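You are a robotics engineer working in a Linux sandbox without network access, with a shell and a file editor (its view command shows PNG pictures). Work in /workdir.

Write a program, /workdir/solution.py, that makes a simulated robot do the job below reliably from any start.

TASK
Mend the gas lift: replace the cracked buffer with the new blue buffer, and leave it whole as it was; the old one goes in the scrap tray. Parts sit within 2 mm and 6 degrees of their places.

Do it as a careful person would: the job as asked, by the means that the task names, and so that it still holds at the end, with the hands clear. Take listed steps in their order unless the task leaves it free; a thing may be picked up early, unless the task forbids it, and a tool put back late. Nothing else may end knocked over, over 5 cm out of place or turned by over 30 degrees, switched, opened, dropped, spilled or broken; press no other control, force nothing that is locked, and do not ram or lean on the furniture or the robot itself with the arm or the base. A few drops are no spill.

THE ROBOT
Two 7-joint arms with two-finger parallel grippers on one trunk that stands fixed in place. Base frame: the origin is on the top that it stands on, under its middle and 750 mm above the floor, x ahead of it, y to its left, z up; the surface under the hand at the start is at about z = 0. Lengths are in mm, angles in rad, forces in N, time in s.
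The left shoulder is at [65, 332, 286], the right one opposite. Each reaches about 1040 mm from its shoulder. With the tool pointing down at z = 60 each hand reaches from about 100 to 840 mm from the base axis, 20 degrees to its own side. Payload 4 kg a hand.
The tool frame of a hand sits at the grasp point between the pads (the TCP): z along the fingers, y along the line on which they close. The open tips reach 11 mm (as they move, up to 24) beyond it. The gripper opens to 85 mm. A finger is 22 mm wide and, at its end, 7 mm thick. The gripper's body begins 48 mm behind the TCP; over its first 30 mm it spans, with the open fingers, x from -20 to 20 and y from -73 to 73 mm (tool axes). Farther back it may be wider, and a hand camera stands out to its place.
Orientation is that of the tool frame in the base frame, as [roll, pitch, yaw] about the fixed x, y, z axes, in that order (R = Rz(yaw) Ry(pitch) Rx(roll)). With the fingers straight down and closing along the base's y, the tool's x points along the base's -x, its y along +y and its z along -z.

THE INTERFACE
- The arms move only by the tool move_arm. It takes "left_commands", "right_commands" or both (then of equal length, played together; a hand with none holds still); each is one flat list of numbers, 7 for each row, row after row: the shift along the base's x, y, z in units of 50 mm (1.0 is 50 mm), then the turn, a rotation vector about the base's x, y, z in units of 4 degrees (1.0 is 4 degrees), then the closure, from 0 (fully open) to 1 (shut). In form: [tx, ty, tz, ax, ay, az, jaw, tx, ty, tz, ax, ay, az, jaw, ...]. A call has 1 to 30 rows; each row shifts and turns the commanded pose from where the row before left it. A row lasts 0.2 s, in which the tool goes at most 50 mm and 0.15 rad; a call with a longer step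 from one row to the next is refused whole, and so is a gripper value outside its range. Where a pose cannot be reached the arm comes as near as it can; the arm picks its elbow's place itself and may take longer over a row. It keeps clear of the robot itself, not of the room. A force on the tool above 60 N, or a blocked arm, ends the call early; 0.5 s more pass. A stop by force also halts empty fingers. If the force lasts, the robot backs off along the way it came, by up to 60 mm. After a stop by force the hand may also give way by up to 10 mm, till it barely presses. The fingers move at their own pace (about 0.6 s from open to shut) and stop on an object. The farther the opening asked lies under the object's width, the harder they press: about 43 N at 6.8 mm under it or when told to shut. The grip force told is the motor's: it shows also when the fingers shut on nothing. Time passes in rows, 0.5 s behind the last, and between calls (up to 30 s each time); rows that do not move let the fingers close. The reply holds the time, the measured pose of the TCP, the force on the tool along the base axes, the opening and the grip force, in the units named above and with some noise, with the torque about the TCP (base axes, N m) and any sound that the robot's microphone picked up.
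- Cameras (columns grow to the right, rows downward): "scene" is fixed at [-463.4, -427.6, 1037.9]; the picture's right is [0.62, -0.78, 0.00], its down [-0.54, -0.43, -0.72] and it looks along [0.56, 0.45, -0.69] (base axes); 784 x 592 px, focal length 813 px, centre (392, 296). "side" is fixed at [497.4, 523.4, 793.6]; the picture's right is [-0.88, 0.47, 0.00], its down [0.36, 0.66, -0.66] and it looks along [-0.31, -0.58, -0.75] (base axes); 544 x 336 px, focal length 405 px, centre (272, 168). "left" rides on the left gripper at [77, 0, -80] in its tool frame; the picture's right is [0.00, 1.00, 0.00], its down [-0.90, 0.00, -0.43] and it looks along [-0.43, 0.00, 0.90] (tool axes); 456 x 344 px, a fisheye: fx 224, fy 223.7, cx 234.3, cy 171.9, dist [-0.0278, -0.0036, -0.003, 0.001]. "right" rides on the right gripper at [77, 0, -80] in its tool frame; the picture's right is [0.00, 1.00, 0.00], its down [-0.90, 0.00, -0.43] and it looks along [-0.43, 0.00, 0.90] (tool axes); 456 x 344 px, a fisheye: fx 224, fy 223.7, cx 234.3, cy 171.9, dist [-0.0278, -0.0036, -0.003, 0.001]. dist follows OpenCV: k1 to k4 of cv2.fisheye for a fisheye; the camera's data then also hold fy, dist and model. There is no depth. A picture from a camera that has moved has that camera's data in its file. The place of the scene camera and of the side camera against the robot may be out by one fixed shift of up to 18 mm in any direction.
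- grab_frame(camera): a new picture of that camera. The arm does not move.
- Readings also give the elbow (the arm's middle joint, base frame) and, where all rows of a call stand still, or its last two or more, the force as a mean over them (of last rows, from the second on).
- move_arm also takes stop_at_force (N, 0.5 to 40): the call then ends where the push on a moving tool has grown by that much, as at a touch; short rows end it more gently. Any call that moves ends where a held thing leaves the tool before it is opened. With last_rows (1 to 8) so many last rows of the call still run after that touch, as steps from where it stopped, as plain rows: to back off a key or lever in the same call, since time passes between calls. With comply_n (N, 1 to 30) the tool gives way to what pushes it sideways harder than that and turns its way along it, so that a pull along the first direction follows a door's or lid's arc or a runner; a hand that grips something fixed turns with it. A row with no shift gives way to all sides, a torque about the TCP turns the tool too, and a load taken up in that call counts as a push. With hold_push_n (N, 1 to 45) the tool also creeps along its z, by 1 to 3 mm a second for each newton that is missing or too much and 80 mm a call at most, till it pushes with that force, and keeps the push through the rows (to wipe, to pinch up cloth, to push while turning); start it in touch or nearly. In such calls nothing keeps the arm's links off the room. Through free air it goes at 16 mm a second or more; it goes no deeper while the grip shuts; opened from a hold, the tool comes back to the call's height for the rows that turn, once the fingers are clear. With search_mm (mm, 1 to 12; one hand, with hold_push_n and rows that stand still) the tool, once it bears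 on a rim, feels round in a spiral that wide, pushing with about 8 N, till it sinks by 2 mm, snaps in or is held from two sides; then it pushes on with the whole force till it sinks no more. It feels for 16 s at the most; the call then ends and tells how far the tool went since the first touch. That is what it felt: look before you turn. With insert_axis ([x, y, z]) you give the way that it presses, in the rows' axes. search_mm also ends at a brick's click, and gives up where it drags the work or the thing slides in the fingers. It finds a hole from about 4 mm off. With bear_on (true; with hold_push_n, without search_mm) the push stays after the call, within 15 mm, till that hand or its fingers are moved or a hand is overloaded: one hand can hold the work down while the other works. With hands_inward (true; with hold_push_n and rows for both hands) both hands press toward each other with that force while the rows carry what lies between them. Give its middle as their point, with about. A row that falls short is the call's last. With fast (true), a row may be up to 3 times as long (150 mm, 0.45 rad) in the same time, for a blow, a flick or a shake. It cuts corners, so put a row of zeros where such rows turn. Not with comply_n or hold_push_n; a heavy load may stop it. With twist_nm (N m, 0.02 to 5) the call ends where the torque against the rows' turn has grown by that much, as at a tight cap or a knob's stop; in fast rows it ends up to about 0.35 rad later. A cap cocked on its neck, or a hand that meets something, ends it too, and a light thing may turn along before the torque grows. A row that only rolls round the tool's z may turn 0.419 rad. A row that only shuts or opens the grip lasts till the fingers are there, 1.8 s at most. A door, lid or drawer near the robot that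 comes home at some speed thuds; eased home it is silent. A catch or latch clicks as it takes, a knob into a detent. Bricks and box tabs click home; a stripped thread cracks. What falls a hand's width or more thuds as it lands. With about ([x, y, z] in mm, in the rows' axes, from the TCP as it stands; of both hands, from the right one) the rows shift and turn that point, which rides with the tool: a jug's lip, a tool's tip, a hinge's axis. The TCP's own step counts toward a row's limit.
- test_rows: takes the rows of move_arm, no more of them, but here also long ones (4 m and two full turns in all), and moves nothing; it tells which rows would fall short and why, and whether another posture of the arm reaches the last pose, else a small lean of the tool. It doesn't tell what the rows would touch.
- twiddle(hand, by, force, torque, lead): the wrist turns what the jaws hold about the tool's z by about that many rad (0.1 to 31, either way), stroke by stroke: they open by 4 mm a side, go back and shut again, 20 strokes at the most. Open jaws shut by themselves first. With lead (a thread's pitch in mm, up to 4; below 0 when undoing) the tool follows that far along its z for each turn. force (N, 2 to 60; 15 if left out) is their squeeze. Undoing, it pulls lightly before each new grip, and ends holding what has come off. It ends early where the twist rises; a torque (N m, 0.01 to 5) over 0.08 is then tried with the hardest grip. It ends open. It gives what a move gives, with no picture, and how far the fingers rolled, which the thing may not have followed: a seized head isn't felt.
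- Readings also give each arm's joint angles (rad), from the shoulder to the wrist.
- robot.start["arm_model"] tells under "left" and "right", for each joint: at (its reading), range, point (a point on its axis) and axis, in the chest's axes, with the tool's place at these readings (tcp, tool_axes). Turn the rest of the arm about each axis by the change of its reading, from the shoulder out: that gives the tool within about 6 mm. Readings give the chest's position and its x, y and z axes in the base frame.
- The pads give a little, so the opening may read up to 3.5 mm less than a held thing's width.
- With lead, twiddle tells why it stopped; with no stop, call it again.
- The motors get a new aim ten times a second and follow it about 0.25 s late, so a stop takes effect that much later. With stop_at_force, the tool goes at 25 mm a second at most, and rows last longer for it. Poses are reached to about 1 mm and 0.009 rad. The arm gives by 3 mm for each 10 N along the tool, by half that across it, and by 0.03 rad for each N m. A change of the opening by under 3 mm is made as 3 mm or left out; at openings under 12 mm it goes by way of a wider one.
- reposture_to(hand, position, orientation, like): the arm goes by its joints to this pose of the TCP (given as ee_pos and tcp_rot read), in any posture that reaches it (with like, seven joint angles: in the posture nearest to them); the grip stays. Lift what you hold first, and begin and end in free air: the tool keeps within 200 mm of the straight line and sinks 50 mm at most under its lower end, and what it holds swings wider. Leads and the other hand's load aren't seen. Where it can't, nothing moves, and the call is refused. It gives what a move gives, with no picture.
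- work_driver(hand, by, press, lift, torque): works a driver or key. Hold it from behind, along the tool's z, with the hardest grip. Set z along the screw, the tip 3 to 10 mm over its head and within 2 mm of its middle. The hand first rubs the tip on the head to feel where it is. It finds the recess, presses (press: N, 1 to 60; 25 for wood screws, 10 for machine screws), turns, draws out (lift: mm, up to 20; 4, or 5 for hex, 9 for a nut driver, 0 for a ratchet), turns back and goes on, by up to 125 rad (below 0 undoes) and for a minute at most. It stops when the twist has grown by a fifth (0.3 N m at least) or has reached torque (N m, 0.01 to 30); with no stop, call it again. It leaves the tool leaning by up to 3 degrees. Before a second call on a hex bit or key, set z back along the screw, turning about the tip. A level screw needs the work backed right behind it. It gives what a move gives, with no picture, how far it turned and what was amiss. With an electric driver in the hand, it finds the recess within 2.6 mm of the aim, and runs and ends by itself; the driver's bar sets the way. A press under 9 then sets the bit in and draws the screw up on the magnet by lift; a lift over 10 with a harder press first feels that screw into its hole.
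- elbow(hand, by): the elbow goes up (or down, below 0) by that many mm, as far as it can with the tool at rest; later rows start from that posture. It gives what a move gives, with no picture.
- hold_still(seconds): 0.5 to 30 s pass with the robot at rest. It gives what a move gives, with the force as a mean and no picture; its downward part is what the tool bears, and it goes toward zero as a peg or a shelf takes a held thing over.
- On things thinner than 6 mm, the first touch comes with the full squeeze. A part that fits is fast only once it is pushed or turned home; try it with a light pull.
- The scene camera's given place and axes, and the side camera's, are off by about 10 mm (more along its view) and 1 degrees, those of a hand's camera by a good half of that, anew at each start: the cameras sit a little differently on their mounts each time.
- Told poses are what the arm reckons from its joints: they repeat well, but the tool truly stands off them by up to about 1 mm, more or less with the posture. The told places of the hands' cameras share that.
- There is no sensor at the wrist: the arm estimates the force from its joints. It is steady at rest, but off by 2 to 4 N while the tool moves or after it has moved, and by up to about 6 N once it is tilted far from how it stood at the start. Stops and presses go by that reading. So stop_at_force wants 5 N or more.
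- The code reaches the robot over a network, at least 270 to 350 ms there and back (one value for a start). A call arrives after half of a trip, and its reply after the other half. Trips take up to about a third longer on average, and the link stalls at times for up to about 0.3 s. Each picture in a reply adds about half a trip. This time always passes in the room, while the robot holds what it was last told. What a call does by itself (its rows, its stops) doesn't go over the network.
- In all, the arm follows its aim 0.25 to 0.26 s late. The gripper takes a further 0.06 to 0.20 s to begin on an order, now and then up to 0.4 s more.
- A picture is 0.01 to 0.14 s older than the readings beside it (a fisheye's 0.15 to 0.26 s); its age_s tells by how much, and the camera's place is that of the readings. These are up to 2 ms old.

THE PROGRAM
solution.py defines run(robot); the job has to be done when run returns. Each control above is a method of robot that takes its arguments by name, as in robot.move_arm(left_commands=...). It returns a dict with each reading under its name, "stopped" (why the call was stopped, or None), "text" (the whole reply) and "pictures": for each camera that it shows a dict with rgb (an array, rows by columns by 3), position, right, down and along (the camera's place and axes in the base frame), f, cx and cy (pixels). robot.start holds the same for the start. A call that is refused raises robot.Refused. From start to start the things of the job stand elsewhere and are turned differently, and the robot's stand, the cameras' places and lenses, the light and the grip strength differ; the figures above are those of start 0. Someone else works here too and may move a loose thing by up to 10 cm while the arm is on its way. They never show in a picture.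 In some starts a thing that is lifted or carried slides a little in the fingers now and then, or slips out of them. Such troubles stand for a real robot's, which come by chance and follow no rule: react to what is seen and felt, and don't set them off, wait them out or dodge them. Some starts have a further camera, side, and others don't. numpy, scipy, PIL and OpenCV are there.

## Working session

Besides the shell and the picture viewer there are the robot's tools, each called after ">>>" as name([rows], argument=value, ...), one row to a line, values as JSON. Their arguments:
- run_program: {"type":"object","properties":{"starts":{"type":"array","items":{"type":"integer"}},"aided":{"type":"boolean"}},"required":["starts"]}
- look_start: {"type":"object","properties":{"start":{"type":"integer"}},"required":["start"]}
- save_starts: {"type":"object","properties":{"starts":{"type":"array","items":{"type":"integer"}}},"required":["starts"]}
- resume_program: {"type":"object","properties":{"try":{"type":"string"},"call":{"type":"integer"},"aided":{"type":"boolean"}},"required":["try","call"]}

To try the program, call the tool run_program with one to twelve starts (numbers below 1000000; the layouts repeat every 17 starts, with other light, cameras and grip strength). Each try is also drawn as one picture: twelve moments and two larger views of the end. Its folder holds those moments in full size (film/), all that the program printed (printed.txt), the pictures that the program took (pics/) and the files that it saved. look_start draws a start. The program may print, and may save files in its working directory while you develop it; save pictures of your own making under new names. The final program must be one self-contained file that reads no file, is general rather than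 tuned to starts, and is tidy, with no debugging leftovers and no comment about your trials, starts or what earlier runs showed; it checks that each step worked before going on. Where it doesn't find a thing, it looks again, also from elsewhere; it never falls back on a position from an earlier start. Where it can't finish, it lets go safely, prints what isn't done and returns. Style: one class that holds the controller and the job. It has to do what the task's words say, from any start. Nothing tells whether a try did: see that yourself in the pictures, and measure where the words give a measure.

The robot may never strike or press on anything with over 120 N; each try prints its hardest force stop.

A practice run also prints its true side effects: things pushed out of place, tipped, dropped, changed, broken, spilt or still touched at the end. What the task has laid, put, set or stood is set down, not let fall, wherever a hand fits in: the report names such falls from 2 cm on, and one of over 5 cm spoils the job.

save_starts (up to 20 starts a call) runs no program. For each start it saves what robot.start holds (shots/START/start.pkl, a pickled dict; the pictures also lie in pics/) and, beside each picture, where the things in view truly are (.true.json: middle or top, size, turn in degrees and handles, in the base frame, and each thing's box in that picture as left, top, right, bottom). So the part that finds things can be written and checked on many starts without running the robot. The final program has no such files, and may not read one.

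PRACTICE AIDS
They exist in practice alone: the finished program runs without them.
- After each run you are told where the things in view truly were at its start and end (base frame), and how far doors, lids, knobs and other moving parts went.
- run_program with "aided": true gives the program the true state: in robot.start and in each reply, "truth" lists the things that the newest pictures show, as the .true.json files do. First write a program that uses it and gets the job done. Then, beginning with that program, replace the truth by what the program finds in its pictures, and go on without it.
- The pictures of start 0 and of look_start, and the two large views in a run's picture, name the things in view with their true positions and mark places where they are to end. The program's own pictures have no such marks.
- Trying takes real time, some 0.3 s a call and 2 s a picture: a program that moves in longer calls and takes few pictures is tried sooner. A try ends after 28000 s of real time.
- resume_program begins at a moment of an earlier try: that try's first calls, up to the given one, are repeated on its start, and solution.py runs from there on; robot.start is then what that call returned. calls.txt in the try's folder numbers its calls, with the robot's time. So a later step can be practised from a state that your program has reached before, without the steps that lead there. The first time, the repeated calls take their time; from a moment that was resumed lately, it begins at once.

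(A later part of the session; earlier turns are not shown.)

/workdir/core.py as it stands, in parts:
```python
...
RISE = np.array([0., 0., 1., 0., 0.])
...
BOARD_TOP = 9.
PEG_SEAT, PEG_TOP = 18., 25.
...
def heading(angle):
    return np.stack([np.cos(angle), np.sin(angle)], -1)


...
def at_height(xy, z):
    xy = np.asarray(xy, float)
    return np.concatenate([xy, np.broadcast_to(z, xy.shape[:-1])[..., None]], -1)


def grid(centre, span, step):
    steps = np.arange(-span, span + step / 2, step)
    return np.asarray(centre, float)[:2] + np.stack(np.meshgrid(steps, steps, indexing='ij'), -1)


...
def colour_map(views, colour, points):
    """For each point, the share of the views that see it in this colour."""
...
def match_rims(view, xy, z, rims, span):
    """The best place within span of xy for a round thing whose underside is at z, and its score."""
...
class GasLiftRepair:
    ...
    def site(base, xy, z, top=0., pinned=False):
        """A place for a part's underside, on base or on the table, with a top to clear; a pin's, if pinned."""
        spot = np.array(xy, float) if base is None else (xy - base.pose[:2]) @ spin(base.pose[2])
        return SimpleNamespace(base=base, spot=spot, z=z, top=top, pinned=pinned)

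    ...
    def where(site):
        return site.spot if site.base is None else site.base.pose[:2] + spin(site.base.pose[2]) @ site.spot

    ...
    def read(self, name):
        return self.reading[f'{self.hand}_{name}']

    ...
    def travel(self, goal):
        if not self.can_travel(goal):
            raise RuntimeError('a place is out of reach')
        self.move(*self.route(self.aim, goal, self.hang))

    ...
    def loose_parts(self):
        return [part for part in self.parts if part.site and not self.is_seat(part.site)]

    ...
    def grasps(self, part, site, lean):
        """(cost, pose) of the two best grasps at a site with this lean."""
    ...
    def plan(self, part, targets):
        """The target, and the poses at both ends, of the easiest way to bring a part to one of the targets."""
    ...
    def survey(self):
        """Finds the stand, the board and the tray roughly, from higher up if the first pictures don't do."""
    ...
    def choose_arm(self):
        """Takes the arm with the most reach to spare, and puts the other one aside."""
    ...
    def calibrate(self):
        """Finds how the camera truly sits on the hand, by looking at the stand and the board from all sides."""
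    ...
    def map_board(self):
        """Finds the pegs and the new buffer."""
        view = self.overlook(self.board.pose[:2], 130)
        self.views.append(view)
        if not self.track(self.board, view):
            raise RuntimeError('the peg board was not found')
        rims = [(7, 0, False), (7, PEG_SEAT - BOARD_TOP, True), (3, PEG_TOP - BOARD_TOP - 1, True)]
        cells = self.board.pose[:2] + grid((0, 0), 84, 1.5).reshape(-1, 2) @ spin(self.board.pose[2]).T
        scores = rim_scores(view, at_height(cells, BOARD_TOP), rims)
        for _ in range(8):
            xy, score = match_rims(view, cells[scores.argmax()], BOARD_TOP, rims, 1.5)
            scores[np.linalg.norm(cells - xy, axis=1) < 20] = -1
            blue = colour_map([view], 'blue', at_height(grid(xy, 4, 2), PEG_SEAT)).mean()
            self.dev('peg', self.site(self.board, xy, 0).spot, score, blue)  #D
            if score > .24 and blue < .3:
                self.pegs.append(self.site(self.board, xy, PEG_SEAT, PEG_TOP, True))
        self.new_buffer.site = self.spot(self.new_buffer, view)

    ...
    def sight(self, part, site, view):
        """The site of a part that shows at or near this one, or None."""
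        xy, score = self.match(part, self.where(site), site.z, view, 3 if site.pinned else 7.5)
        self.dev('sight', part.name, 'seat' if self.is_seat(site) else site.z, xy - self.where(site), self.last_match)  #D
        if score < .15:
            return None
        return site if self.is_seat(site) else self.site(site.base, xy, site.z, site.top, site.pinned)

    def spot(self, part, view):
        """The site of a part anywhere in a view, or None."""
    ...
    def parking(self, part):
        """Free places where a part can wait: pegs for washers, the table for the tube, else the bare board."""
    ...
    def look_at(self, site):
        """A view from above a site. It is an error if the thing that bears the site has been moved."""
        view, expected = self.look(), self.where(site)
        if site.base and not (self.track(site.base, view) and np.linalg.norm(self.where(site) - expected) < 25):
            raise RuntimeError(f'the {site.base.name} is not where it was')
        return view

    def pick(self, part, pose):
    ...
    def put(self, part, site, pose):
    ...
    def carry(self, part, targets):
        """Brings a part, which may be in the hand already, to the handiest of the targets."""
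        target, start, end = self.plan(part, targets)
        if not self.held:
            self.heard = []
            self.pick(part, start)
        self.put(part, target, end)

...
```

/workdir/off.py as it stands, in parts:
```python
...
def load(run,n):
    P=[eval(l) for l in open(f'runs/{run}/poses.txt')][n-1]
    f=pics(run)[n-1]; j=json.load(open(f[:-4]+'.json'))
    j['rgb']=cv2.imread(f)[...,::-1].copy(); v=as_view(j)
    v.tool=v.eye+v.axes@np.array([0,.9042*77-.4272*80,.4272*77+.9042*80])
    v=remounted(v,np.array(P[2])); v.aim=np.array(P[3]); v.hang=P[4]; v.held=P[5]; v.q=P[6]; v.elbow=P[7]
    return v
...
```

View /workdir/v/a.png

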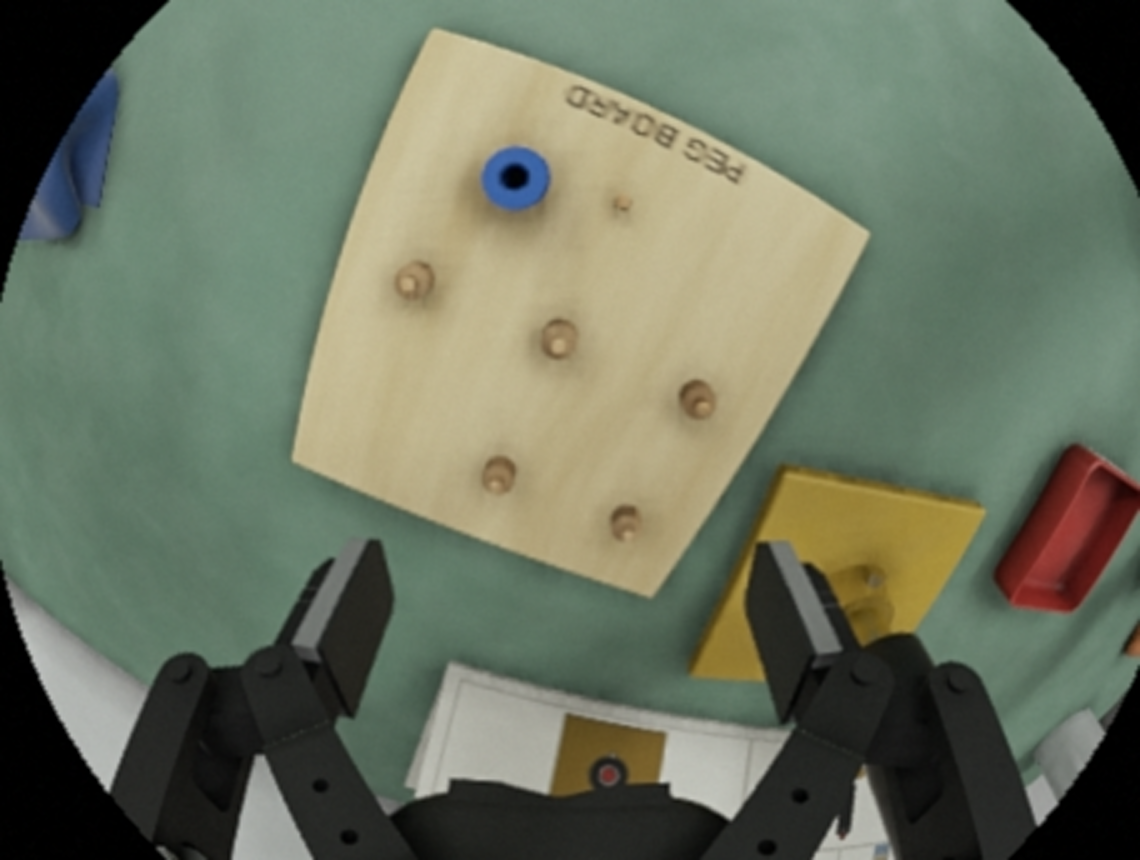

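```bash
cd /workdir; python3 -c "
import json,glob
f=sorted(glob.glob('shots/4/pics/*.true.json'))
seen=set()
for g in f:
  for t in json.load(open(g))['things']:
    if t['name'] not in seen: seen.add(t['name']); print(t)
" | cut -c1-330; cat runs/026_start4/printed.txt | tail -5; cat p3.py | head -40; for s in 4 0 1 12; do python3 - <<E
P=[eval(l) for l in open('/workdir/runs/026_start$s/poses.txt')]
print($s,P[15][:6])
E
grep "calibration\| peg \[" runs/026_start$s/log.txt; done
```

```text
{'name': 'gas lift stand', 'centre': [389.0, -167.0, 105.0], 'size': [140.0, 140.0, 209.0], 'yaw': -33.0, 'tilt': 0, 'foot_top_z': [0.0, 209.0], 'box': [137, 72, 211, 151]}
{'name': 'blue buffer', 'centre': [472.0, -416.0, 18.0], 'size': [22.0, 22.0, 18.0], 'yaw': -71.0, 'tilt': 0, 'foot_top_z': [9.0, 27.0], 'box': [90, 144, 99, 154]}
{'name': 'outer tube', 'centre': [389.0, -167.0, 130.0], 'size': [50.0, 50.0, 131.0], 'yaw': -33.0, 'tilt': 0, 'foot_top_z': [65.0, 196.0], 'box': [132, 106, 177, 147]}
{'name': 'thrust washer', 'centre': [389.0, -167.0, 197.0], 'size': [26.0, 26.0, 2.0], 'yaw': -33.0, 'tilt': 0, 'foot_top_z': [196.0, 198.0], 'box': [137, 125, 151, 142]}
{'name': 'retaining cap', 'centre': [389.0, -167.0, 206.0], 'size': [20.0, 20.0, 14.0], 'yaw': -33.0, 'tilt': 0, 'foot_top_z': [199.0, 213.0], 'box': [135, 128, 149, 142]}
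{'name': 'scrap', 'top': [203.0, -123.0, 4.0], 'size': [104.0, 104.0], 'yaw': -38.0}
{'name': 'gas lift leaflet', 'centre': [525.0, 16.0, 133.0], 'size': [420.0, 193.0, 265.0], 'yaw': -43.0, 'tilt': 0, 'foot_top_z': [0.0, 265.0], 'box': [174, 79, 363, 288]}
{'name': 'peg board', 'centre': [484.0, -350.0, 13.0], 'size': [190.0, 200.0, 25.0], 'yaw': -45.0, 'tilt': 0, 'foot_top_z': [0.0, 25.0], 'box': [80, 96, 162, 194]}
The gas lift is mended.
def run(robot):
    j=resume(robot,'right',37,[2.9114574482634534, -1.41786021884741, -8.916025412991125, 0.00551011893757349, 0.010963993998335905, -0.0058121039612380795])
    a=j.aim.copy()
    w=j.parts['upper washer']; xy=a[:2]
    def go(p):
        j.play(j.steps([p],30)+[p]*3); j.follow_tool()
    for lean,up,last,dy in ((0,0,25,0),(0,0,24,0),(0,0,23,0),(0,0,22,0),(0,.8,24,0),(0,1.4,24,0),(0,0,24,1.5),(0,-.8,24,0),(.12,0,24,0),(.12,0,23,0),(.12,.8,24,0),(.12,0,24,1.5),(-.12,0,24,0),(-.2,0,23,0),(.2,0,22,0),(.2,.8,24,0)):
        go(np.r_[xy,55,a[3],0]); v=j.look(); xy,s=match_rims(v,xy,0,w.rims,12)
        A=tool_axes(np.r_[0,0,0,a[3],lean]); corner=A@[11*np.sign(-A[2,0]) if lean else 0,0,24]
        side=3*np.sign(lean)*heading(a[3])+dy*heading(a[3]+np.pi/2)
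        p=np.r_[np.r_[xy+side,0]-corner,a[3],lean]
        j.opening=last+7
        go(p+8*RISE); t=j.feel_down(p[2]-4,[p[2]],8); z=j.read('ee_pos')[2]-p[2]
        if up: j.play([j.aim+up*RISE]*2)
        j.set_jaws(*np.repeat([last+3.5,last],[2,4]))
        g=(j.read('width'),j.read('finger_force'),round(j.read('ee_pos')[2]-p[2],1),j.read('force')[2],bool(j.reading['stopped']))
        j.follow_tool(); j.play(j.steps([p+12*RISE],3)+[p+12*RISE]*2); j.follow_tool()
        print((lean,up,last,dy),'touch %.1f'%z,g,'up',j.read('width'),j.read('finger_force'),[t[1:] for t in truth(j,'washer') if t[1][1]<-380])
        go(p+1.5*RISE); j.set_jaws(*[29]*3,*[37]*2)
41 p7 calibration 7 0.92 [2.99 -1.58 -8.92] [5.22 10.54 -5.25] [389.19 -166.89 1.00 484.56 -348.98 0.79 100.08 94.60 0.23 -0.31]
49 p8 peg [59.86 -0.14] 0.41 0.00
49 p8 peg [-5.03 59.97] 0.44 0.00
49 p8 peg [-4.89 -0.11] 0.44 0.00
49 p8 peg [-54.43 -41.26] 0.30 0.59
49 p8 peg [-5.03 -59.96] 0.41 0.00
49 p8 peg [60.39 59.82] 0.29 0.00
49 p8 peg [-60.78 -1.22] 0.19 0.00
49 p8 peg [85.24 83.17] 0.15 0.00
40 p7 calibration 7 0.87 [-6.15 2.57 9.65] [-5.05 0.42 -7.11] [308.54 57.15 -0.04 252.87 -143.12 0.02 100.27 94.68 0.00 0.32]
49 p8 peg [60.55 -0.01] 0.41 0.00
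49 p8 peg [-5.26 -60.42] 0.42 0.00
49 p8 peg [-5.05 -0.19] 0.39 0.00
49 p8 peg [-5.24 60.22] 0.39 0.00
49 p8 peg [60.21 60.19] 0.30 0.00
49 p8 peg [-67.17 -50.22] 0.24 0.77
49 p8 peg [-61.70 0.01] 0.17 0.00
49 p8 peg [84.53 -83.26] 0.13 0.00
42 p7 calibration 7 0.93 [-1.76 5.22 4.75] [5.96 3.05 -3.01] [325.95 -82.85 0.24 270.45 -287.20 -0.02 100.03 94.37 0.15 0.61]
49 p8 peg [-4.85 59.99] 0.46 0.00
49 p8 peg [60.56 -0.54] 0.42 0.00
49 p8 peg [60.40 60.01] 0.38 0.00
49 p8 peg [-5.07 -60.76] 0.45 0.00
49 p8 peg [-4.84 -0.56] 0.41 0.00
49 p8 peg [24.00 -35.80] 0.25 0.62
49 p8 peg [-60.94 -0.54] 0.26 0.00
49 p8 peg [-82.50 22.70] 0.08 0.00
41 p7 calibration 7 0.92 [0.26 -0.48 1.00] [12.45 1.12 1.85] [296.83 -301.17 0.87 459.64 -438.68 0.99 100.20 94.34 0.06 0.27]
48 p8 peg [59.90 -0.48] 0.42 0.00
48 p8 peg [-4.91 59.26] 0.42 0.00
48 p8 peg [59.77 59.61] 0.36 0.00
48 p8 peg [-5.19 -0.69] 0.40 0.00
48 p8 peg [-4.94 -60.70] 0.37 0.00
48 p8 peg [-57.24 -77.26] 0.28 0.82
48 p8 peg [-61.42 0.53] 0.23 0.00
48 p8 peg [85.07 -81.83] 0.13 0.00Traceback (most recent call last):
  File "<stdin>", line 1, in <module>
  File "<string>", line 1, in <module>
NameError: name 'np' is not defined
Traceback (most recent call last):
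  File "<stdin>", line 1, in <module>
  File "<string>", line 1, in <module>
NameError: name 'np' is not defined
Traceback (most recent call last):
  File "<stdin>", line 1, in <module>
  File "<string>", line 1, in <module>
NameError: name 'np' is not defined
Traceback (most recent call last):
  File "<stdin>", line 1, in <module>
  File "<string>", line 1, in <module>
NameError: name 'np' is not defined
```

```bash
cd /workdir; for s in 0 1 10 12 13 15 8 3 4 5; do echo "== $s"; grep "sight tube\|upper washer" runs/026_start$s/log.txt | grep -v "plan\|spot" | cut -c1-110 | head -8; done
```

```text
== 0
122 p15 sight tube seat [0.40 0.20] 0.65 1.00
159 p17 sight tube 0.00 [-0.75 0.35] 0.49 1.00
162 p18 sight tube 0.00 [0.55 0.00] 0.50 1.00
192 p20 sight tube 0.00 [3.00 -0.95] 0.50 1.00
199 p21 sight upper washer 0.00 [-0.20 0.95] 0.49 1.00
207 p21 grip upper washer 24.80 21.50 [2.6, -1.4, 3.6] [0.67 -0.15 -0.37]
214 p21 MISHAP the upper washer slipped out of the fingers 22.80 [314.20 96.40 260.30 -0.30 0.15]
222 p24 sight upper washer seat [0.00 -1.50] 0.16 0.37
== 1
123 p15 sight tube seat [0.20 0.00] 0.67 1.00
161 p17 sight tube 0.00 [1.15 -1.90] 0.55 1.00
164 p18 sight tube 0.00 [-0.20 0.20] 0.54 1.00
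190 p20 sight tube 0.00 [-0.55 0.55] 0.57 1.00
194 p21 sight upper washer 0.00 [-0.40 -1.90] 0.35 1.00
207 p21 grip upper washer 25.20 17.70 [-1.1, 1.6, 8.6] [-0.10 -1.40 0.53]
208 p21 MISHAP the upper washer slipped out of the fingers 22.00 [161.20 -103.80 27.30 -0.21 0.15]
226 p25 sight upper washer seat [-3.80 -0.40] 0.31 0.22
== 10
136 p15 sight tube seat [0.95 -0.20] 0.61 1.00
173 p17 sight tube 0.00 [-0.20 0.55] 0.46 1.00
176 p18 sight tube 0.00 [0.95 -0.20] 0.44 1.00
206 p20 sight tube 0.00 [0.55 -0.20] 0.53 1.00
213 p21 sight upper washer 0.00 [0.00 0.00] 0.35 1.00
222 p21 grip upper washer 25.20 19.70 [0.8, -0.8, 5.5] [0.84 -0.93 0.23]
233 p22 in hand upper washer -2.80 -0.95 0.30 0.78 24.80
258 p22 MISHAP the upper washer did not go down to its place 25.20 [354.40 -230.30 43.10 0.00 0.15]
== 12
127 p15 sight tube seat [-0.40 0.60] 0.65 1.00
164 p17 sight tube 0.00 [-1.15 -0.55] 0.58 1.00
167 p18 sight tube 0.00 [0.40 -0.20] 0.57 1.00
193 p20 sight tube 0.00 [-0.35 -1.70] 0.57 1.00
198 p21 sight upper washer 0.00 [-1.70 -0.95] 0.38 1.00
206 p21 grip upper washer 22.10 1.20 [-1.1, 0.0, 6.0] [1.33 -0.87 1.93]
206 p21 MISHAP the upper washer was not gripped 22.10 [392.27 -645.43 24.10 0.90 0.15]
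218 p24 sight upper washer 0.00 [1.30 -0.95] 0.33 1.00
== 13
249 p36 sight tube seat [0.00 -0.55] 0.65 1.00
287 p38 sight tube 0.00 [-1.30 -0.20] 0.57 1.00
290 p39 sight tube 0.00 [0.00 0.20] 0.56 1.00
316 p41 sight tube 0.00 [-0.55 -0.20] 0.55 1.00
321 p42 sight upper washer 0.00 [-0.20 0.75] 0.31 1.00
329 p42 grip upper washer 25.30 17.30 [-0.5, -0.2, 2.2] [0.01 -0.37 0.33]
339 p42 MISHAP the upper washer slipped out of the fingers 20.50 [272.10 127.29 127.70 -2.40 0.15]
355 p46 sight upper washer seat [2.80 3.00] 0.32 0.16
== 15
132 p15 sight tube seat [0.00 -0.40] 0.57 1.00
170 p17 sight tube 0.00 [0.55 -0.75] 0.50 1.00
173 p18 sight tube 0.00 [0.00 0.20] 0.50 1.00
200 p20 sight tube 0.00 [1.15 0.00] 0.52 1.00
205 p21 sight upper washer 0.00 [1.30 -0.20] 0.37 1.00
214 p21 grip upper washer 24.80 17.80 [1.7, 0.4, 7.1] [1.01 1.26 -0.17]
224 p21 MISHAP the upper washer slipped out of the fingers 22.40 [352.10 -142.25 167.80 -0.30 0.15]
239 p25 sight upper washer seat [-0.55 -0.05] 0.26 0.36
== 8
127 p15 sight tube seat [0.00 0.40] 0.63 1.00
165 p17 sight tube 0.00 [-0.75 0.20] 0.49 1.00
169 p18 sight tube 0.00 [0.00 -0.20] 0.52 1.00
199 p20 sight tube 0.00 [-2.05 0.00] 0.56 1.00
206 p21 sight upper washer 0.00 [-2.05 -0.20] 0.34 1.00
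215 p21 grip upper washer 25.20 17.60 [0.7, -1.3, 8.6] [-0.40 0.42 0.13]
216 p21 MISHAP the upper washer slipped out of the fingers 22.50 [182.10 130.60 29.40 -0.20 0.15]
228 p24 sight upper washer 0.00 [1.30 0.20] 0.52 0.97
== 3
123 p15 sight tube seat [0.55 0.00] 0.67 1.00
160 p17 sight tube 0.00 [0.40 0.20] 0.51 1.00
163 p18 sight tube 0.00 [0.00 -0.20] 0.52 1.00
192 p20 sight tube 0.00 [-0.35 0.40] 0.55 1.00
198 p21 sight upper washer 0.00 [0.95 -0.20] 0.42 1.00
207 p21 grip upper washer 24.80 20.30 [-0.1, -0.1, 7.5] [0.42 -0.13 0.03]
217 p22 in hand upper washer -2.65 -0.20 0.30 0.96 24.80
466 p43 sight upper washer 18.00 [-0.55 -0.20] 0.34 1.00
== 4
123 p15 sight tube seat [-0.40 0.40] 0.61 1.00
161 p17 sight tube 0.00 [0.75 1.10] 0.58 1.00
164 p18 sight tube 0.00 [0.00 0.00] 0.59 1.00
191 p20 sight tube 0.00 [0.55 0.00] 0.55 1.00
196 p21 sight upper washer 0.00 [0.55 0.00] 0.31 1.00
204 p21 grip upper washer 24.80 17.90 [-1.7, 1.1, 3.6] [0.41 -0.06 0.33]
215 p22 in hand upper washer 0.23 0.52 0.39 0.86 24.80
228 p23 sight upper washer 18.00 [-0.20 0.40] 0.49 1.00
== 5
134 p15 sight tube seat [-0.20 0.00] 0.61 1.00
172 p17 sight tube 0.00 [-0.40 0.00] 0.48 1.00
176 p18 sight tube 0.00 [0.40 0.00] 0.48 1.00
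206 p20 sight tube 0.00 [-0.40 -0.20] 0.51 1.00
214 p21 sight upper washer 0.00 [0.20 -0.40] 0.35 1.00
224 p21 grip upper washer 22.50 0.00 [-1.9, -0.1, 1.1] [0.57 1.84 1.23]
224 p21 MISHAP the upper washer was not gripped 22.50 [354.13 118.06 21.97 -0.20 0.15]
241 p25 sight upper washer 0.00 [0.00 2.80] 0.31 1.00
```

```bash
cd /workdir; cp core.py core_v2.py; cat > devtail.py <<'E'

import pickle
np.set_printoptions(precision=2, suppress=True, linewidth=200)
class _Counting:
    def __init__(self, robot):
        self.inner, self.calls, self.start, self.Refused = robot, 0, robot.start, robot.Refused
    def __getattr__(self, name):
        def call(**kw):
            self.calls += 1
            return getattr(self.inner, name)(**kw)
        return call
class _Dev(GasLiftRepair):
    n = 0
    def __init__(self, robot):
        super().__init__(_Counting(robot))
    def dev(self, *a):
        def f(x):
            if isinstance(x, (float, np.floating)): return '%.2f' % x
            if isinstance(x, np.ndarray): return '[' + ' '.join('%.2f' % v for v in x.ravel()) + ']'
            if isinstance(x, tuple): return ' '.join(f(v) for v in x)
            if isinstance(x, dict): return ' '.join(k + ' ' + f(v) for k, v in x.items())
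            return str(x)
        with open('log.txt', 'a') as o: o.write('%.0f c%d p%d ' % (self.reading['time_s'], self.robot.calls, self.n) + ' '.join(f(x) for x in a) + '\n')
    def dev_picture(self):
        self.n += 1
        with open('poses.txt', 'a') as o: o.write(repr((self.n, self.hand, self.mount.tolist(), self.aim.tolist(), float(self.hang), self.held.name if self.held else None, self.read('joint angles'), self.read('elbow'))) + '\n')
    def dev_text(self):
        for l in self.reading['text'].split('\n'):
            if not l.startswith(('left_', 'right_', 'chest', 'time_s', 'left joints', 'right joints', 'stops so far')) and 'as much as was asked' not in l and l.strip(): self.dev('TEXT', l[:160])
    def dev_save(self):
        if not getattr(self, 'saved', False):
            pickle.dump(({k: v for k, v in dict(self.robot.start).items() if k != 'pictures'}, self.views), open('first.pkl', 'wb'))
            self.saved = True
        with open('states.pkl', 'ab') as o:
            pickle.dump((self.robot.calls, {k: (dict(v) if k == 'reading' else v) for k, v in vars(self).items() if k not in ('robot', 'views', 'saved', 'n')}), o)
    def next_step(self):
        self.dev_save(); step = super().next_step()
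        self.dev('STEP', step[0].name if step else None)
        return step
    def truth(self, *names):
        r = self.robot.grab_frame(camera=self.hand); self.dev_picture()
        return [(t['name'], t.get('centre'), t.get('tilt')) for t in r.get('truth', []) if any(n in t['name'] for n in names)]
def resume(robot, folder, call):
    j = _Dev(robot); j.robot.calls = call
    j.robot.start, j.views = pickle.load(open(f'/workdir/runs/{folder}/first.pkl', 'rb'))
    with open(f'/workdir/runs/{folder}/states.pkl', 'rb') as f:
        while True:
            c, state = pickle.load(f)
            if c == call: break
    vars(j).update(state)
    return j
def run(robot):
    j = _Dev(robot); j.run(); j.dev('END')
E
cat > build.py <<'E'
import sys
src=open('core.py').read()
if sys.argv[1:]==['final']:
    out=''.join(l for l in src.splitlines(True) if not l.rstrip().endswith('#D'))
else:
    out=src+open('devtail.py').read()+(open(sys.argv[1]).read() if sys.argv[1:] else '')
compile(out,'solution.py','exec'); open('solution.py','w').write(out)
E
python3 - <<'E'
s=open('core.py').read()
old=s[s.index("        for _ in range(8):\n            xy, score = match_rims(view, cells[scores.argmax()]"):s.index("        self.new_buffer.site = self.spot(self.new_buffer, view)")]
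new='''        for _ in range(8):
            xy, score = match_rims(view, cells[scores.argmax()], BOARD_TOP, rims, 1.5)
            scores[np.linalg.norm(cells - xy, axis=1) < 20] = -1
            blue = colour_map([view], 'blue', at_height(grid(xy, 4, 2), PEG_SEAT)).mean()
            self.dev('peg', self.site(self.board, xy, 0).spot, score, blue)  #D
            if score > .28 and blue < .3 and len(self.pegs) < 5:
                self.pegs.append(self.site(self.board, xy, PEG_SEAT, PEG_TOP, True))
'''
open('core.py','w').write(s.replace(old,new))
E
cat > p5.py <<'E'
def run(robot):
    j=_Dev(robot); j.survey(); j.choose_arm(); j.calibrate(); j.map_board()
    while True:
        part,act=j.next_step()
        if part is j.tube: break
        act()
    t=j.tube
    k=int(abs(j.stand.pose[0]*7+j.stand.pose[1]*3)//5)%4
    off=[0,0,2,3.5][k]*heading(j.stand.pose[2]*17)
    def room(peg): return min(np.linalg.norm(j.where(peg)-j.where(o.site))-o.radius for o in j.loose_parts())
    pegs=[p for p in j.pegs if room(p)>34]
    sites=[j.site(j.board,j.where(p)+off,BOARD_TOP,PEG_TOP) for p in pegs]
    target,start,end=j.plan(t,sites); peg=pegs[[s is target for s in sites].index(True)]
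    j.heard=[]; j.pick(t,start); j.put(t,target,end)
    print('off',off,'tube seen',j.where(t.site)-j.where(peg),j.heard)
    j.carry(t,j.parking(t))
    w=j.greasy_washer
    pose=j.grasps(w,peg,0)[0][1]; j.opening=37; j.travel(pose+35*RISE); v=j.look_at(peg)
    print('peg',j.where(peg),j.sight(w,peg,v) is not None,j.last_match,[x for x in j.truth('washer')])
E
python3 build.py p5.py; grep -h " peg \[" runs/02[56]_start*/log.txt | awk '{print $6,$7}' | sort -n | awk '$2<0.3' | tr '\n' ';'
```

```text
0.08 0.00;0.10 0.00;0.12 0.00;0.12 0.00;0.12 0.00;0.12 0.00;0.13 0.00;0.13 0.00;0.13 0.00;0.13 0.00;0.13 0.00;0.13 0.00;0.14 0.00;0.14 0.00;0.14 0.00;0.15 0.00;0.15 0.00;0.15 0.00;0.17 0.00;0.17 0.00;0.17 0.00;0.17 0.00;0.17 0.00;0.17 0.00;0.18 0.00;0.19 0.00;0.19 0.00;0.19 0.00;0.19 0.00;0.19 0.00;0.19 0.00;0.20 0.00;0.22 0.00;0.23 0.00;0.26 0.00;0.26 0.00;0.26 0.00;0.29 0.00;0.29 0.00;0.30 0.00;0.30 0.00;0.30 0.00;0.30 0.00;0.30 0.00;0.30 0.00;0.31 0.00;0.31 0.00;0.31 0.00;0.32 0.00;0.32 0.00;0.32 0.00;0.32 0.00;0.33 0.00;0.33 0.00;0.35 0.00;0.35 0.00;0.35 0.00;0.36 0.00;0.36 0.00;0.36 0.00;0.36 0.00;0.36 0.00;0.36 0.00;0.36 0.00;0.37 0.00;0.37 0.00;0.37 0.00;0.37 0.00;0.37 0.00;0.38 0.00;0.38 0.00;0.38 0.00;0.38 0.00;0.38 0.00;0.39 0.00;0.39 0.00;0.39 0.00;0.39 0.00;0.39 0.00;0.39 0.00;0.39 0.00;0.39 0.00;0.39 0.00;0.39 0.00;0.40 0.00;0.40 0.00;0.40 0.00;0.40 0.00;0.40 0.00;0.41 0.00;0.41 0.00;0.41 0.00;0.41 0.00;0.41 0.00;0.41 0.00;0.42 0.00;0.42 0.00;0.42 0.00;0.42 0.00;0.42 0.00;0.42 0.00;0.43 0.00;0.44 0.00;0.44 0.00;0.44 0.00;0.44 0.00;0.45 0.00;0.45 0.00;0.45 0.00;0.46 0.00;0.46 0.00;0.48 0.00;
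```

>>> run_program(starts=[0,1,3,4,5,10,12,15], aided=true)

```text
start 0: the program ran to its end; ended at 199 s after 107 calls; force stops 0; side effects: none; picture: runs/027_start0/film.png
truly, at the start (base frame, mm): gas lift stand middle [309.0, 57.0, 105.0], turned -92.0 degrees; blue buffer middle [189.0, -187.0, 18.0], turned 158.0 degrees; outer tube middle [309.0, 57.0, 130.0], turned -92.0 degrees; thrust washer middle [309.0, 57.0, 197.0], turned -92.0 degrees; retaining cap middle [309.0, 57.0, 206.0], turned -92.0 degrees; scrap top [188.0, 229.0, 4.0], turned -104.0 degrees; gas lift leaflet middle [530.0, -26.0, 133.0], turned -100.0 degrees; peg board middle [253.0, -142.0, 13.0], turned -89.0 degrees
truly, at the end (base frame, mm): gas lift stand middle [309.0, 57.0, 105.0], turned -92.0 degrees; blue buffer middle [189.0, -187.0, 18.0], turned 158.0 degrees; thrust washer middle [309.0, 58.0, 181.0], turned -93.0 degrees; ball bearing middle [309.0, 57.0, 185.0], turned -93.0 degrees; thrust washer middle [312.0, -81.0, 19.0], turned -92.0 degrees; outer tube middle [349.0, 218.0, 66.0], turned -92.0 degrees; thrust washer middle [313.0, -140.0, 19.0], turned -92.0 degrees; retaining cap middle [183.0, -93.0, 16.0], turned -93.0 degrees; cracked buffer middle [309.0, 58.0, 171.0], turned -93.0 degrees; scrap top [188.0, 229.0, 4.0], turned -104.0 degrees; peg board middle [253.0, -142.0, 13.0], turned -89.0 degrees; gas lift leaflet middle [530.0, -26.0, 133.0], turned -100.0 degrees; scrap tray middle [188.0, 229.0, 15.0], turned -104.0 degrees; orange work t-shirt middle [133.0, 642.0, 44.0], its own corners (two of the hem, then the upper outer ends) [[141.0, 548.0, 3.0], [115.0, 652.0, 2.0], [261.0, 561.0, 12.0], [73.0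, 573.0, 1.0]], the middle of its top edge [165.0, 752.0, 5.0], 12% lying open
off [ 1.49 -1.34] tube seen [ 2.24 -2.09] []
peg [310.71 -80.19] True (np.float32(0.33182347), np.float32(1.0)) [('thrust washer', [312.0, -81.0, 19.0], 0), ('thrust washer', [313.0, -140.0, 19.0], 0)]

start 1: the program ran to its end; ended at 205 s after 110 calls; force stops 0; side effects: none; picture: runs/027_start1/film.png
truly, at the start (base frame, mm): gas lift stand middle [327.0, -82.0, 105.0], turned -76.0 degrees; blue buffer middle [294.0, -322.0, 18.0], turned -61.0 degrees; outer tube middle [327.0, -82.0, 130.0], turned -76.0 degrees; thrust washer middle [327.0, -82.0, 197.0], turned -76.0 degrees; retaining cap middle [327.0, -82.0, 206.0], turned -76.0 degrees; scrap top [229.0, 87.0, 4.0], turned -78.0 degrees
truly, at the end (base frame, mm): gas lift stand middle [327.0, -82.0, 105.0], turned -76.0 degrees; blue buffer middle [295.0, -326.0, 18.0], turned -59.0 degrees; thrust washer middle [326.0, -82.0, 181.0], turned -76.0 degrees; ball bearing middle [326.0, -82.0, 185.0], turned -76.0 degrees; thrust washer middle [266.0, -291.0, 19.0], turned -76.0 degrees; outer tube middle [165.0, -103.0, 66.0], turned -76.0 degrees; thrust washer middle [332.0, -232.0, 19.0], turned -76.0 degrees; retaining cap middle [202.0, -270.0, 16.0], turned -75.0 degrees; cracked buffer middle [326.0, -82.0, 171.0], turned -76.0 degrees; scrap top [229.0, 87.0, 4.0], turned -78.0 degrees; peg board middle [271.0, -291.0, 13.0], turned -90.0 degrees; scrap tray middle [229.0, 87.0, 15.0], turned -78.0 degrees; stool cover middle [220.0, -682.0, 22.0], its own corners [[114.0, -648.0, 1.0], [209.0, -759.0, 7.0], [236.0, -708.0, 60.0], [313.0, -548.0, 1.0]], 25% lying open;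 gas lift leaflet middle [583.0, -39.0, 133.0], turned -79.0 degrees
off [-1.25 -1.56] tube seen [-0.15 -1.56] ['thud']
peg [ 265.61 -291.24] True (np.float32(0.35728106), np.float32(1.0)) [('thrust washer', [266.0, -291.0, 19.0], 0), ('thrust washer', [332.0, -232.0, 19.0], 0)]

start 3: the program ran to its end; ended at 201 s after 108 calls; force stops 0; side effects: none; picture: runs/027_start3/film.png
truly, at the start (base frame, mm): gas lift stand middle [244.0, -93.0, 105.0], turned -74.0 degrees; blue buffer middle [225.0, -359.0, 18.0], turned 62.0 degrees; outer tube middle [244.0, -93.0, 130.0], turned -74.0 degrees; thrust washer middle [244.0, -93.0, 197.0], turned -74.0 degrees; retaining cap middle [244.0, -93.0, 206.0], turned -74.0 degrees; scrap top [256.0, 92.0, 4.0], turned -94.0 degrees; scrap tray middle [256.0, 92.0, 15.0], turned -94.0 degrees
truly, at the end (base frame, mm): gas lift stand middle [244.0, -93.0, 105.0], turned -74.0 degrees; blue buffer middle [225.0, -358.0, 18.0], turned 61.0 degrees; thrust washer middle [244.0, -93.0, 181.0], turned -74.0 degrees; ball bearing middle [244.0, -93.0, 185.0], turned -74.0 degrees; thrust washer middle [355.0, -228.0, 19.0], turned -74.0 degrees; outer tube middle [402.0, 8.0, 66.0], turned -74.0 degrees; thrust washer middle [356.0, -289.0, 19.0], turned -74.0 degrees; retaining cap middle [226.0, -299.0, 16.0], turned -75.0 degrees; cracked buffer middle [244.0, -93.0, 171.0], turned -74.0 degrees; scrap top [256.0, 92.0, 4.0], turned -94.0 degrees; peg board middle [295.0, -289.0, 13.0], turned -90.0 degrees; gas lift leaflet middle [588.0, -176.0, 133.0], turned -97.0 degrees; scrap tray middle [256.0, 92.0, 15.0], turned -94.0 degrees
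off [ 0. -0.] tube seen [0.2  0.55] ['thud']
peg [ 354.73 -228.12] True (np.float32(0.35962826), np.float32(1.0)) [('thrust washer', [355.0, -228.0, 19.0], 0), ('thrust washer', [356.0, -289.0, 19.0], 0)]

start 4: the program crashed; ended at 177 s after 96 calls; force stops 0; side effects: none; picture: runs/027_start4/film.png
truly, at the start (base frame, mm): gas lift stand middle [389.0, -167.0, 105.0], turned -33.0 degrees; blue buffer middle [472.0, -416.0, 18.0], turned -71.0 degrees; outer tube middle [389.0, -167.0, 130.0], turned -33.0 degrees; thrust washer middle [389.0, -167.0, 197.0], turned -33.0 degrees; retaining cap middle [389.0, -167.0, 206.0], turned -33.0 degrees; scrap top [203.0, -123.0, 4.0], turned -38.0 degrees; gas lift leaflet middle [525.0, 16.0, 133.0], turned -43.0 degrees; peg board middle [484.0, -350.0, 13.0], turned -45.0 degrees
truly, at the end (base frame, mm): gas lift stand middle [389.0, -167.0, 105.0], turned -33.0 degrees; blue buffer middle [472.0, -416.0, 18.0], turned -71.0 degrees; thrust washer middle [389.0, -167.0, 181.0], turned -33.0 degrees; ball bearing middle [389.0, -167.0, 185.0], turned -33.0 degrees; outer tube middle [438.0, -310.0, 75.0], turned -36.0 degrees; thrust washer middle [527.0, -308.0, 19.0], turned -37.0 degrees; retaining cap middle [401.0, -362.0, 16.0], turned -34.0 degrees; cracked buffer middle [389.0, -167.0, 171.0], turned -33.0 degrees; scrap top [203.0, -123.0, 4.0], turned -38.0 degrees; peg board middle [484.0, -350.0, 13.0], turned -45.0 degrees; gas lift leaflet middle [525.0, 16.0, 133.0], turned -43.0 degrees; scrap tray middle [203.0, -123.0, 15.0], turned -38.0 degrees
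off [-0. -0.] tube seen [0.75 1.85] ['thud']
Traceback (most recent call last):
  File "solution.py", line 1087, in run
    j.carry(t,j.parking(t))
    ~~~~~~~^^^^^^^^^^^^^^^^
  File "solution.py", line 922, in carry
    self.pick(part, start)
    ~~~~~~~~~^^^^^^^^^^^^^
  File "solution.py", line 863, in pick
    self.move(start + self.lift_at(part, site) * RISE, stride=12)
    ~~~~~~~~~^^^^^^^^^^^^^^^^^^^^^^^^^^^^^^^^^^^^^^^^^^^^^^^^^^^^
  File "solution.py", line 400, in move
    if self.play(self.steps(goals, stride) + [goals[-1]] * 3):
       ~~~~~~~~~^^^^^^^^^^^^^^^^^^^^^^^^^^^^^^^^^^^^^^^^^^^^^
  File "solution.py", line 380, in play
    self.check_grip()
    ~~~~~~~~~~~~~~~^^
  File "solution.py", line 396, in check_grip
    raise RuntimeError(f'the {part.name} slipped out of the fingers')
RuntimeError: the tube slipped out of the fingers

start 5: the program ran to its end; ended at 212 s after 109 calls; force stops 0; side effects: none; picture: runs/027_start5/film.png
truly, at the start (base frame, mm): gas lift stand middle [179.0, 119.0, 105.0], turned -111.0 degrees; blue buffer middle [231.0, -175.0, 18.0], turned 152.0 degrees; outer tube middle [179.0, 119.0, 130.0], turned -111.0 degrees; thrust washer middle [179.0, 119.0, 197.0], turned -111.0 degrees; retaining cap middle [179.0, 119.0, 206.0], turned -111.0 degrees; scrap top [276.0, 282.0, 4.0], turned -90.0 degrees; gas lift leaflet middle [563.0, 48.0, 133.0], turned -96.0 degrees
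truly, at the end (base frame, mm): gas lift stand middle [179.0, 119.0, 105.0], turned -111.0 degrees; blue buffer middle [231.0, -175.0, 18.0], turned 152.0 degrees; thrust washer middle [290.0, -31.0, 19.0], turned -111.0 degrees; outer tube middle [358.0, 117.0, 66.0], turned -111.0 degrees; thrust washer middle [291.0, -150.0, 19.0], turned -114.0 degrees; retaining cap middle [225.0, -91.0, 19.0], turned -111.0 degrees; cracked buffer middle [179.0, 119.0, 171.0], turned -111.0 degrees; scrap top [276.0, 282.0, 4.0], turned -90.0 degrees; peg board middle [295.0, -90.0, 13.0], turned -90.0 degrees; gas lift leaflet middle [563.0, 48.0, 133.0], turned -96.0 degrees; scrap tray middle [276.0, 282.0, 15.0], turned -90.0 degrees
off [-0.  0.] tube seen [-0.55 -0.35] []
peg [289.82 -30.25] True (np.float32(0.32196438), np.float32(1.0)) [('thrust washer', [290.0, -31.0, 19.0], 0), ('thrust washer', [291.0, -150.0, 19.0], 0)]

start 10: the program ran to its end; ended at 210 s after 108 calls; force stops 0; side effects: none; picture: runs/027_start10/film.png
truly, at the start (base frame, mm): gas lift stand middle [227.0, -86.0, 105.0], turned -67.0 degrees; blue buffer middle [249.0, -347.0, 18.0], turned 36.0 degrees; outer tube middle [227.0, -86.0, 130.0], turned -67.0 degrees; thrust washer middle [227.0, -86.0, 197.0], turned -67.0 degrees; retaining cap middle [227.0, -86.0, 206.0], turned -67.0 degrees; scrap top [246.0, 90.0, 4.0], turned -79.0 degrees; gas lift leaflet middle [568.0, -21.0, 133.0], turned -102.0 degrees; scrap tray middle [246.0, 90.0, 15.0], turned -79.0 degrees
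truly, at the end (base frame, mm): gas lift stand middle [227.0, -86.0, 105.0], turned -67.0 degrees; blue buffer middle [249.0, -347.0, 18.0], turned 36.0 degrees; thrust washer middle [227.0, -86.0, 181.0], turned -67.0 degrees; ball bearing middle [227.0, -86.0, 185.0], turned -67.0 degrees; thrust washer middle [355.0, -230.0, 19.0], turned -67.0 degrees; outer tube middle [365.0, -6.0, 66.0], turned -68.0 degrees; thrust washer middle [290.0, -230.0, 19.0], turned -68.0 degrees; retaining cap middle [224.0, -290.0, 19.0], turned -70.0 degrees; cracked buffer middle [227.0, -86.0, 171.0], turned -67.0 degrees; scrap top [246.0, 90.0, 4.0], turned -79.0 degrees; peg board middle [295.0, -290.0, 13.0], turned -90.0 degrees; gas lift leaflet middle [568.0, -21.0, 133.0], turned -102.0 degrees; scrap tray middle [246.0, 90.0, 15.0], turned -79.0 degrees
off [0. 0.] tube seen [-0.75  0.  ] []
peg [ 354.17 -229.93] True (np.float32(0.31193036), np.float32(1.0)) [('thrust washer', [355.0, -230.0, 19.0], 0), ('thrust washer', [290.0, -230.0, 19.0], 0)]

start 12: the program ran to its end; ended at 201 s after 108 calls; force stops 0; side effects: none; picture: runs/027_start12/film.png
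truly, at the start (base frame, mm): gas lift stand middle [297.0, -301.0, 105.0], turned -40.0 degrees; blue buffer middle [493.0, -527.0, 18.0], turned 5.0 degrees; outer tube middle [297.0, -301.0, 130.0], turned -40.0 degrees; thrust washer middle [297.0, -301.0, 197.0], turned -40.0 degrees; retaining cap middle [297.0, -301.0, 206.0], turned -40.0 degrees; scrap top [160.0, -211.0, 4.0], turned -47.0 degrees; gas lift leaflet middle [649.0, -149.0, 133.0], turned -43.0 degrees
truly, at the end (base frame, mm): gas lift stand middle [297.0, -301.0, 105.0], turned -40.0 degrees; blue buffer middle [492.0, -527.0, 18.0], turned 5.0 degrees; thrust washer middle [297.0, -300.0, 181.0], turned -40.0 degrees; ball bearing middle [297.0, -300.0, 185.0], turned -43.0 degrees; thrust washer middle [491.0, -388.0, 19.0], turned -39.0 degrees; outer tube middle [296.0, -563.0, 66.0], turned -40.0 degrees; thrust washer middle [406.0, -410.0, 19.0], turned -40.0 degrees; retaining cap middle [431.0, -502.0, 16.0], turned -41.0 degrees; cracked buffer middle [297.0, -300.0, 171.0], turned -40.0 degrees; scrap top [160.0, -211.0, 4.0], turned -47.0 degrees; peg board middle [459.0, -438.0, 13.0], turned -33.0 degrees; gas lift leaflet middle [649.0, -149.0, 133.0], turned -43.0 degrees; scrap tray middle [160.0, -211.0, 15.0], turned -47.0 degrees; stool cover middle [709.0, -750.0, 22.0], its own corners [[610.0, -801.0, 1.0], [755.0, -813.0, 7.0], [739.0, -758.0, 60.0], [679.0, -590.0, 1.0]], 25% lying open
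off [-1.13  1.65] tube seen [-1.13  0.7 ] ['thud']
peg [ 492.14 -388.65] True (np.float32(0.35962832), np.float32(1.0)) [('thrust washer', [491.0, -388.0, 19.0], 0), ('thrust washer', [406.0, -410.0, 19.0], 0)]

start 15: the program ran to its end; ended at 213 s after 109 calls; force stops 0; side effects: none; picture: runs/027_start15/film.png
truly, at the start (base frame, mm): gas lift stand middle [342.0, 82.0, 105.0], turned -89.0 degrees; blue buffer middle [308.0, -148.0, 18.0], turned 26.0 degrees; outer tube middle [342.0, 82.0, 130.0], turned -89.0 degrees; thrust washer middle [342.0, 82.0, 197.0], turned -89.0 degrees; retaining cap middle [342.0, 82.0, 206.0], turned -89.0 degrees; scrap top [221.0, 242.0, 4.0], turned -75.0 degrees; gas lift leaflet middle [537.0, 138.0, 133.0], turned -93.0 degrees
truly, at the end (base frame, mm): gas lift stand middle [342.0, 82.0, 105.0], turned -89.0 degrees; blue buffer middle [308.0, -148.0, 18.0], turned 26.0 degrees; thrust washer middle [342.0, 83.0, 181.0], turned -99.0 degrees; ball bearing middle [342.0, 82.0, 185.0], turned -97.0 degrees; thrust washer middle [298.0, -198.0, 22.0], turned -89.0 degrees; outer tube middle [183.0, 83.0, 66.0], turned -89.0 degrees; thrust washer middle [355.0, -140.0, 19.0], turned -89.0 degrees; retaining cap middle [225.0, -141.0, 19.0], turned -89.0 degrees; cracked buffer middle [342.0, 83.0, 171.0], turned -107.0 degrees; scrap top [221.0, 242.0, 4.0], turned -75.0 degrees; peg board middle [295.0, -140.0, 13.0], turned -90.0 degrees; stool cover middle [221.0, -532.0, 22.0], its own corners [[114.0, -498.0, 1.0], [209.0, -609.0, 7.0], [236.0, -558.0, 60.0], [313.0, -398.0, 1.0]], 25% lying open; gas lift leaflet middle [537.0, 138.0, 133.0], turned -93.0 degrees;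 orange work t-shirt middle [183.0, 642.0, 44.0], its own corners (two of the hem, then the upper outer ends) [[191.0, 548.0, 3.0], [165.0, 652.0, 2.0], [311.0, 561.0, 12.0], [123.0, 573.0, 1.0]], the middle of its top edge [215.0, 752.0, 5.0], 12% lying open
off [1.92 0.57] tube seen [4.17 0.37] ['thud']
peg [ 290.41 -202.36] False (np.float32(0.20481245), np.float32(0.0)) [('thrust washer', [298.0, -198.0, 22.0], 90), ('thrust washer', [355.0, -140.0, 19.0], 0)]
```

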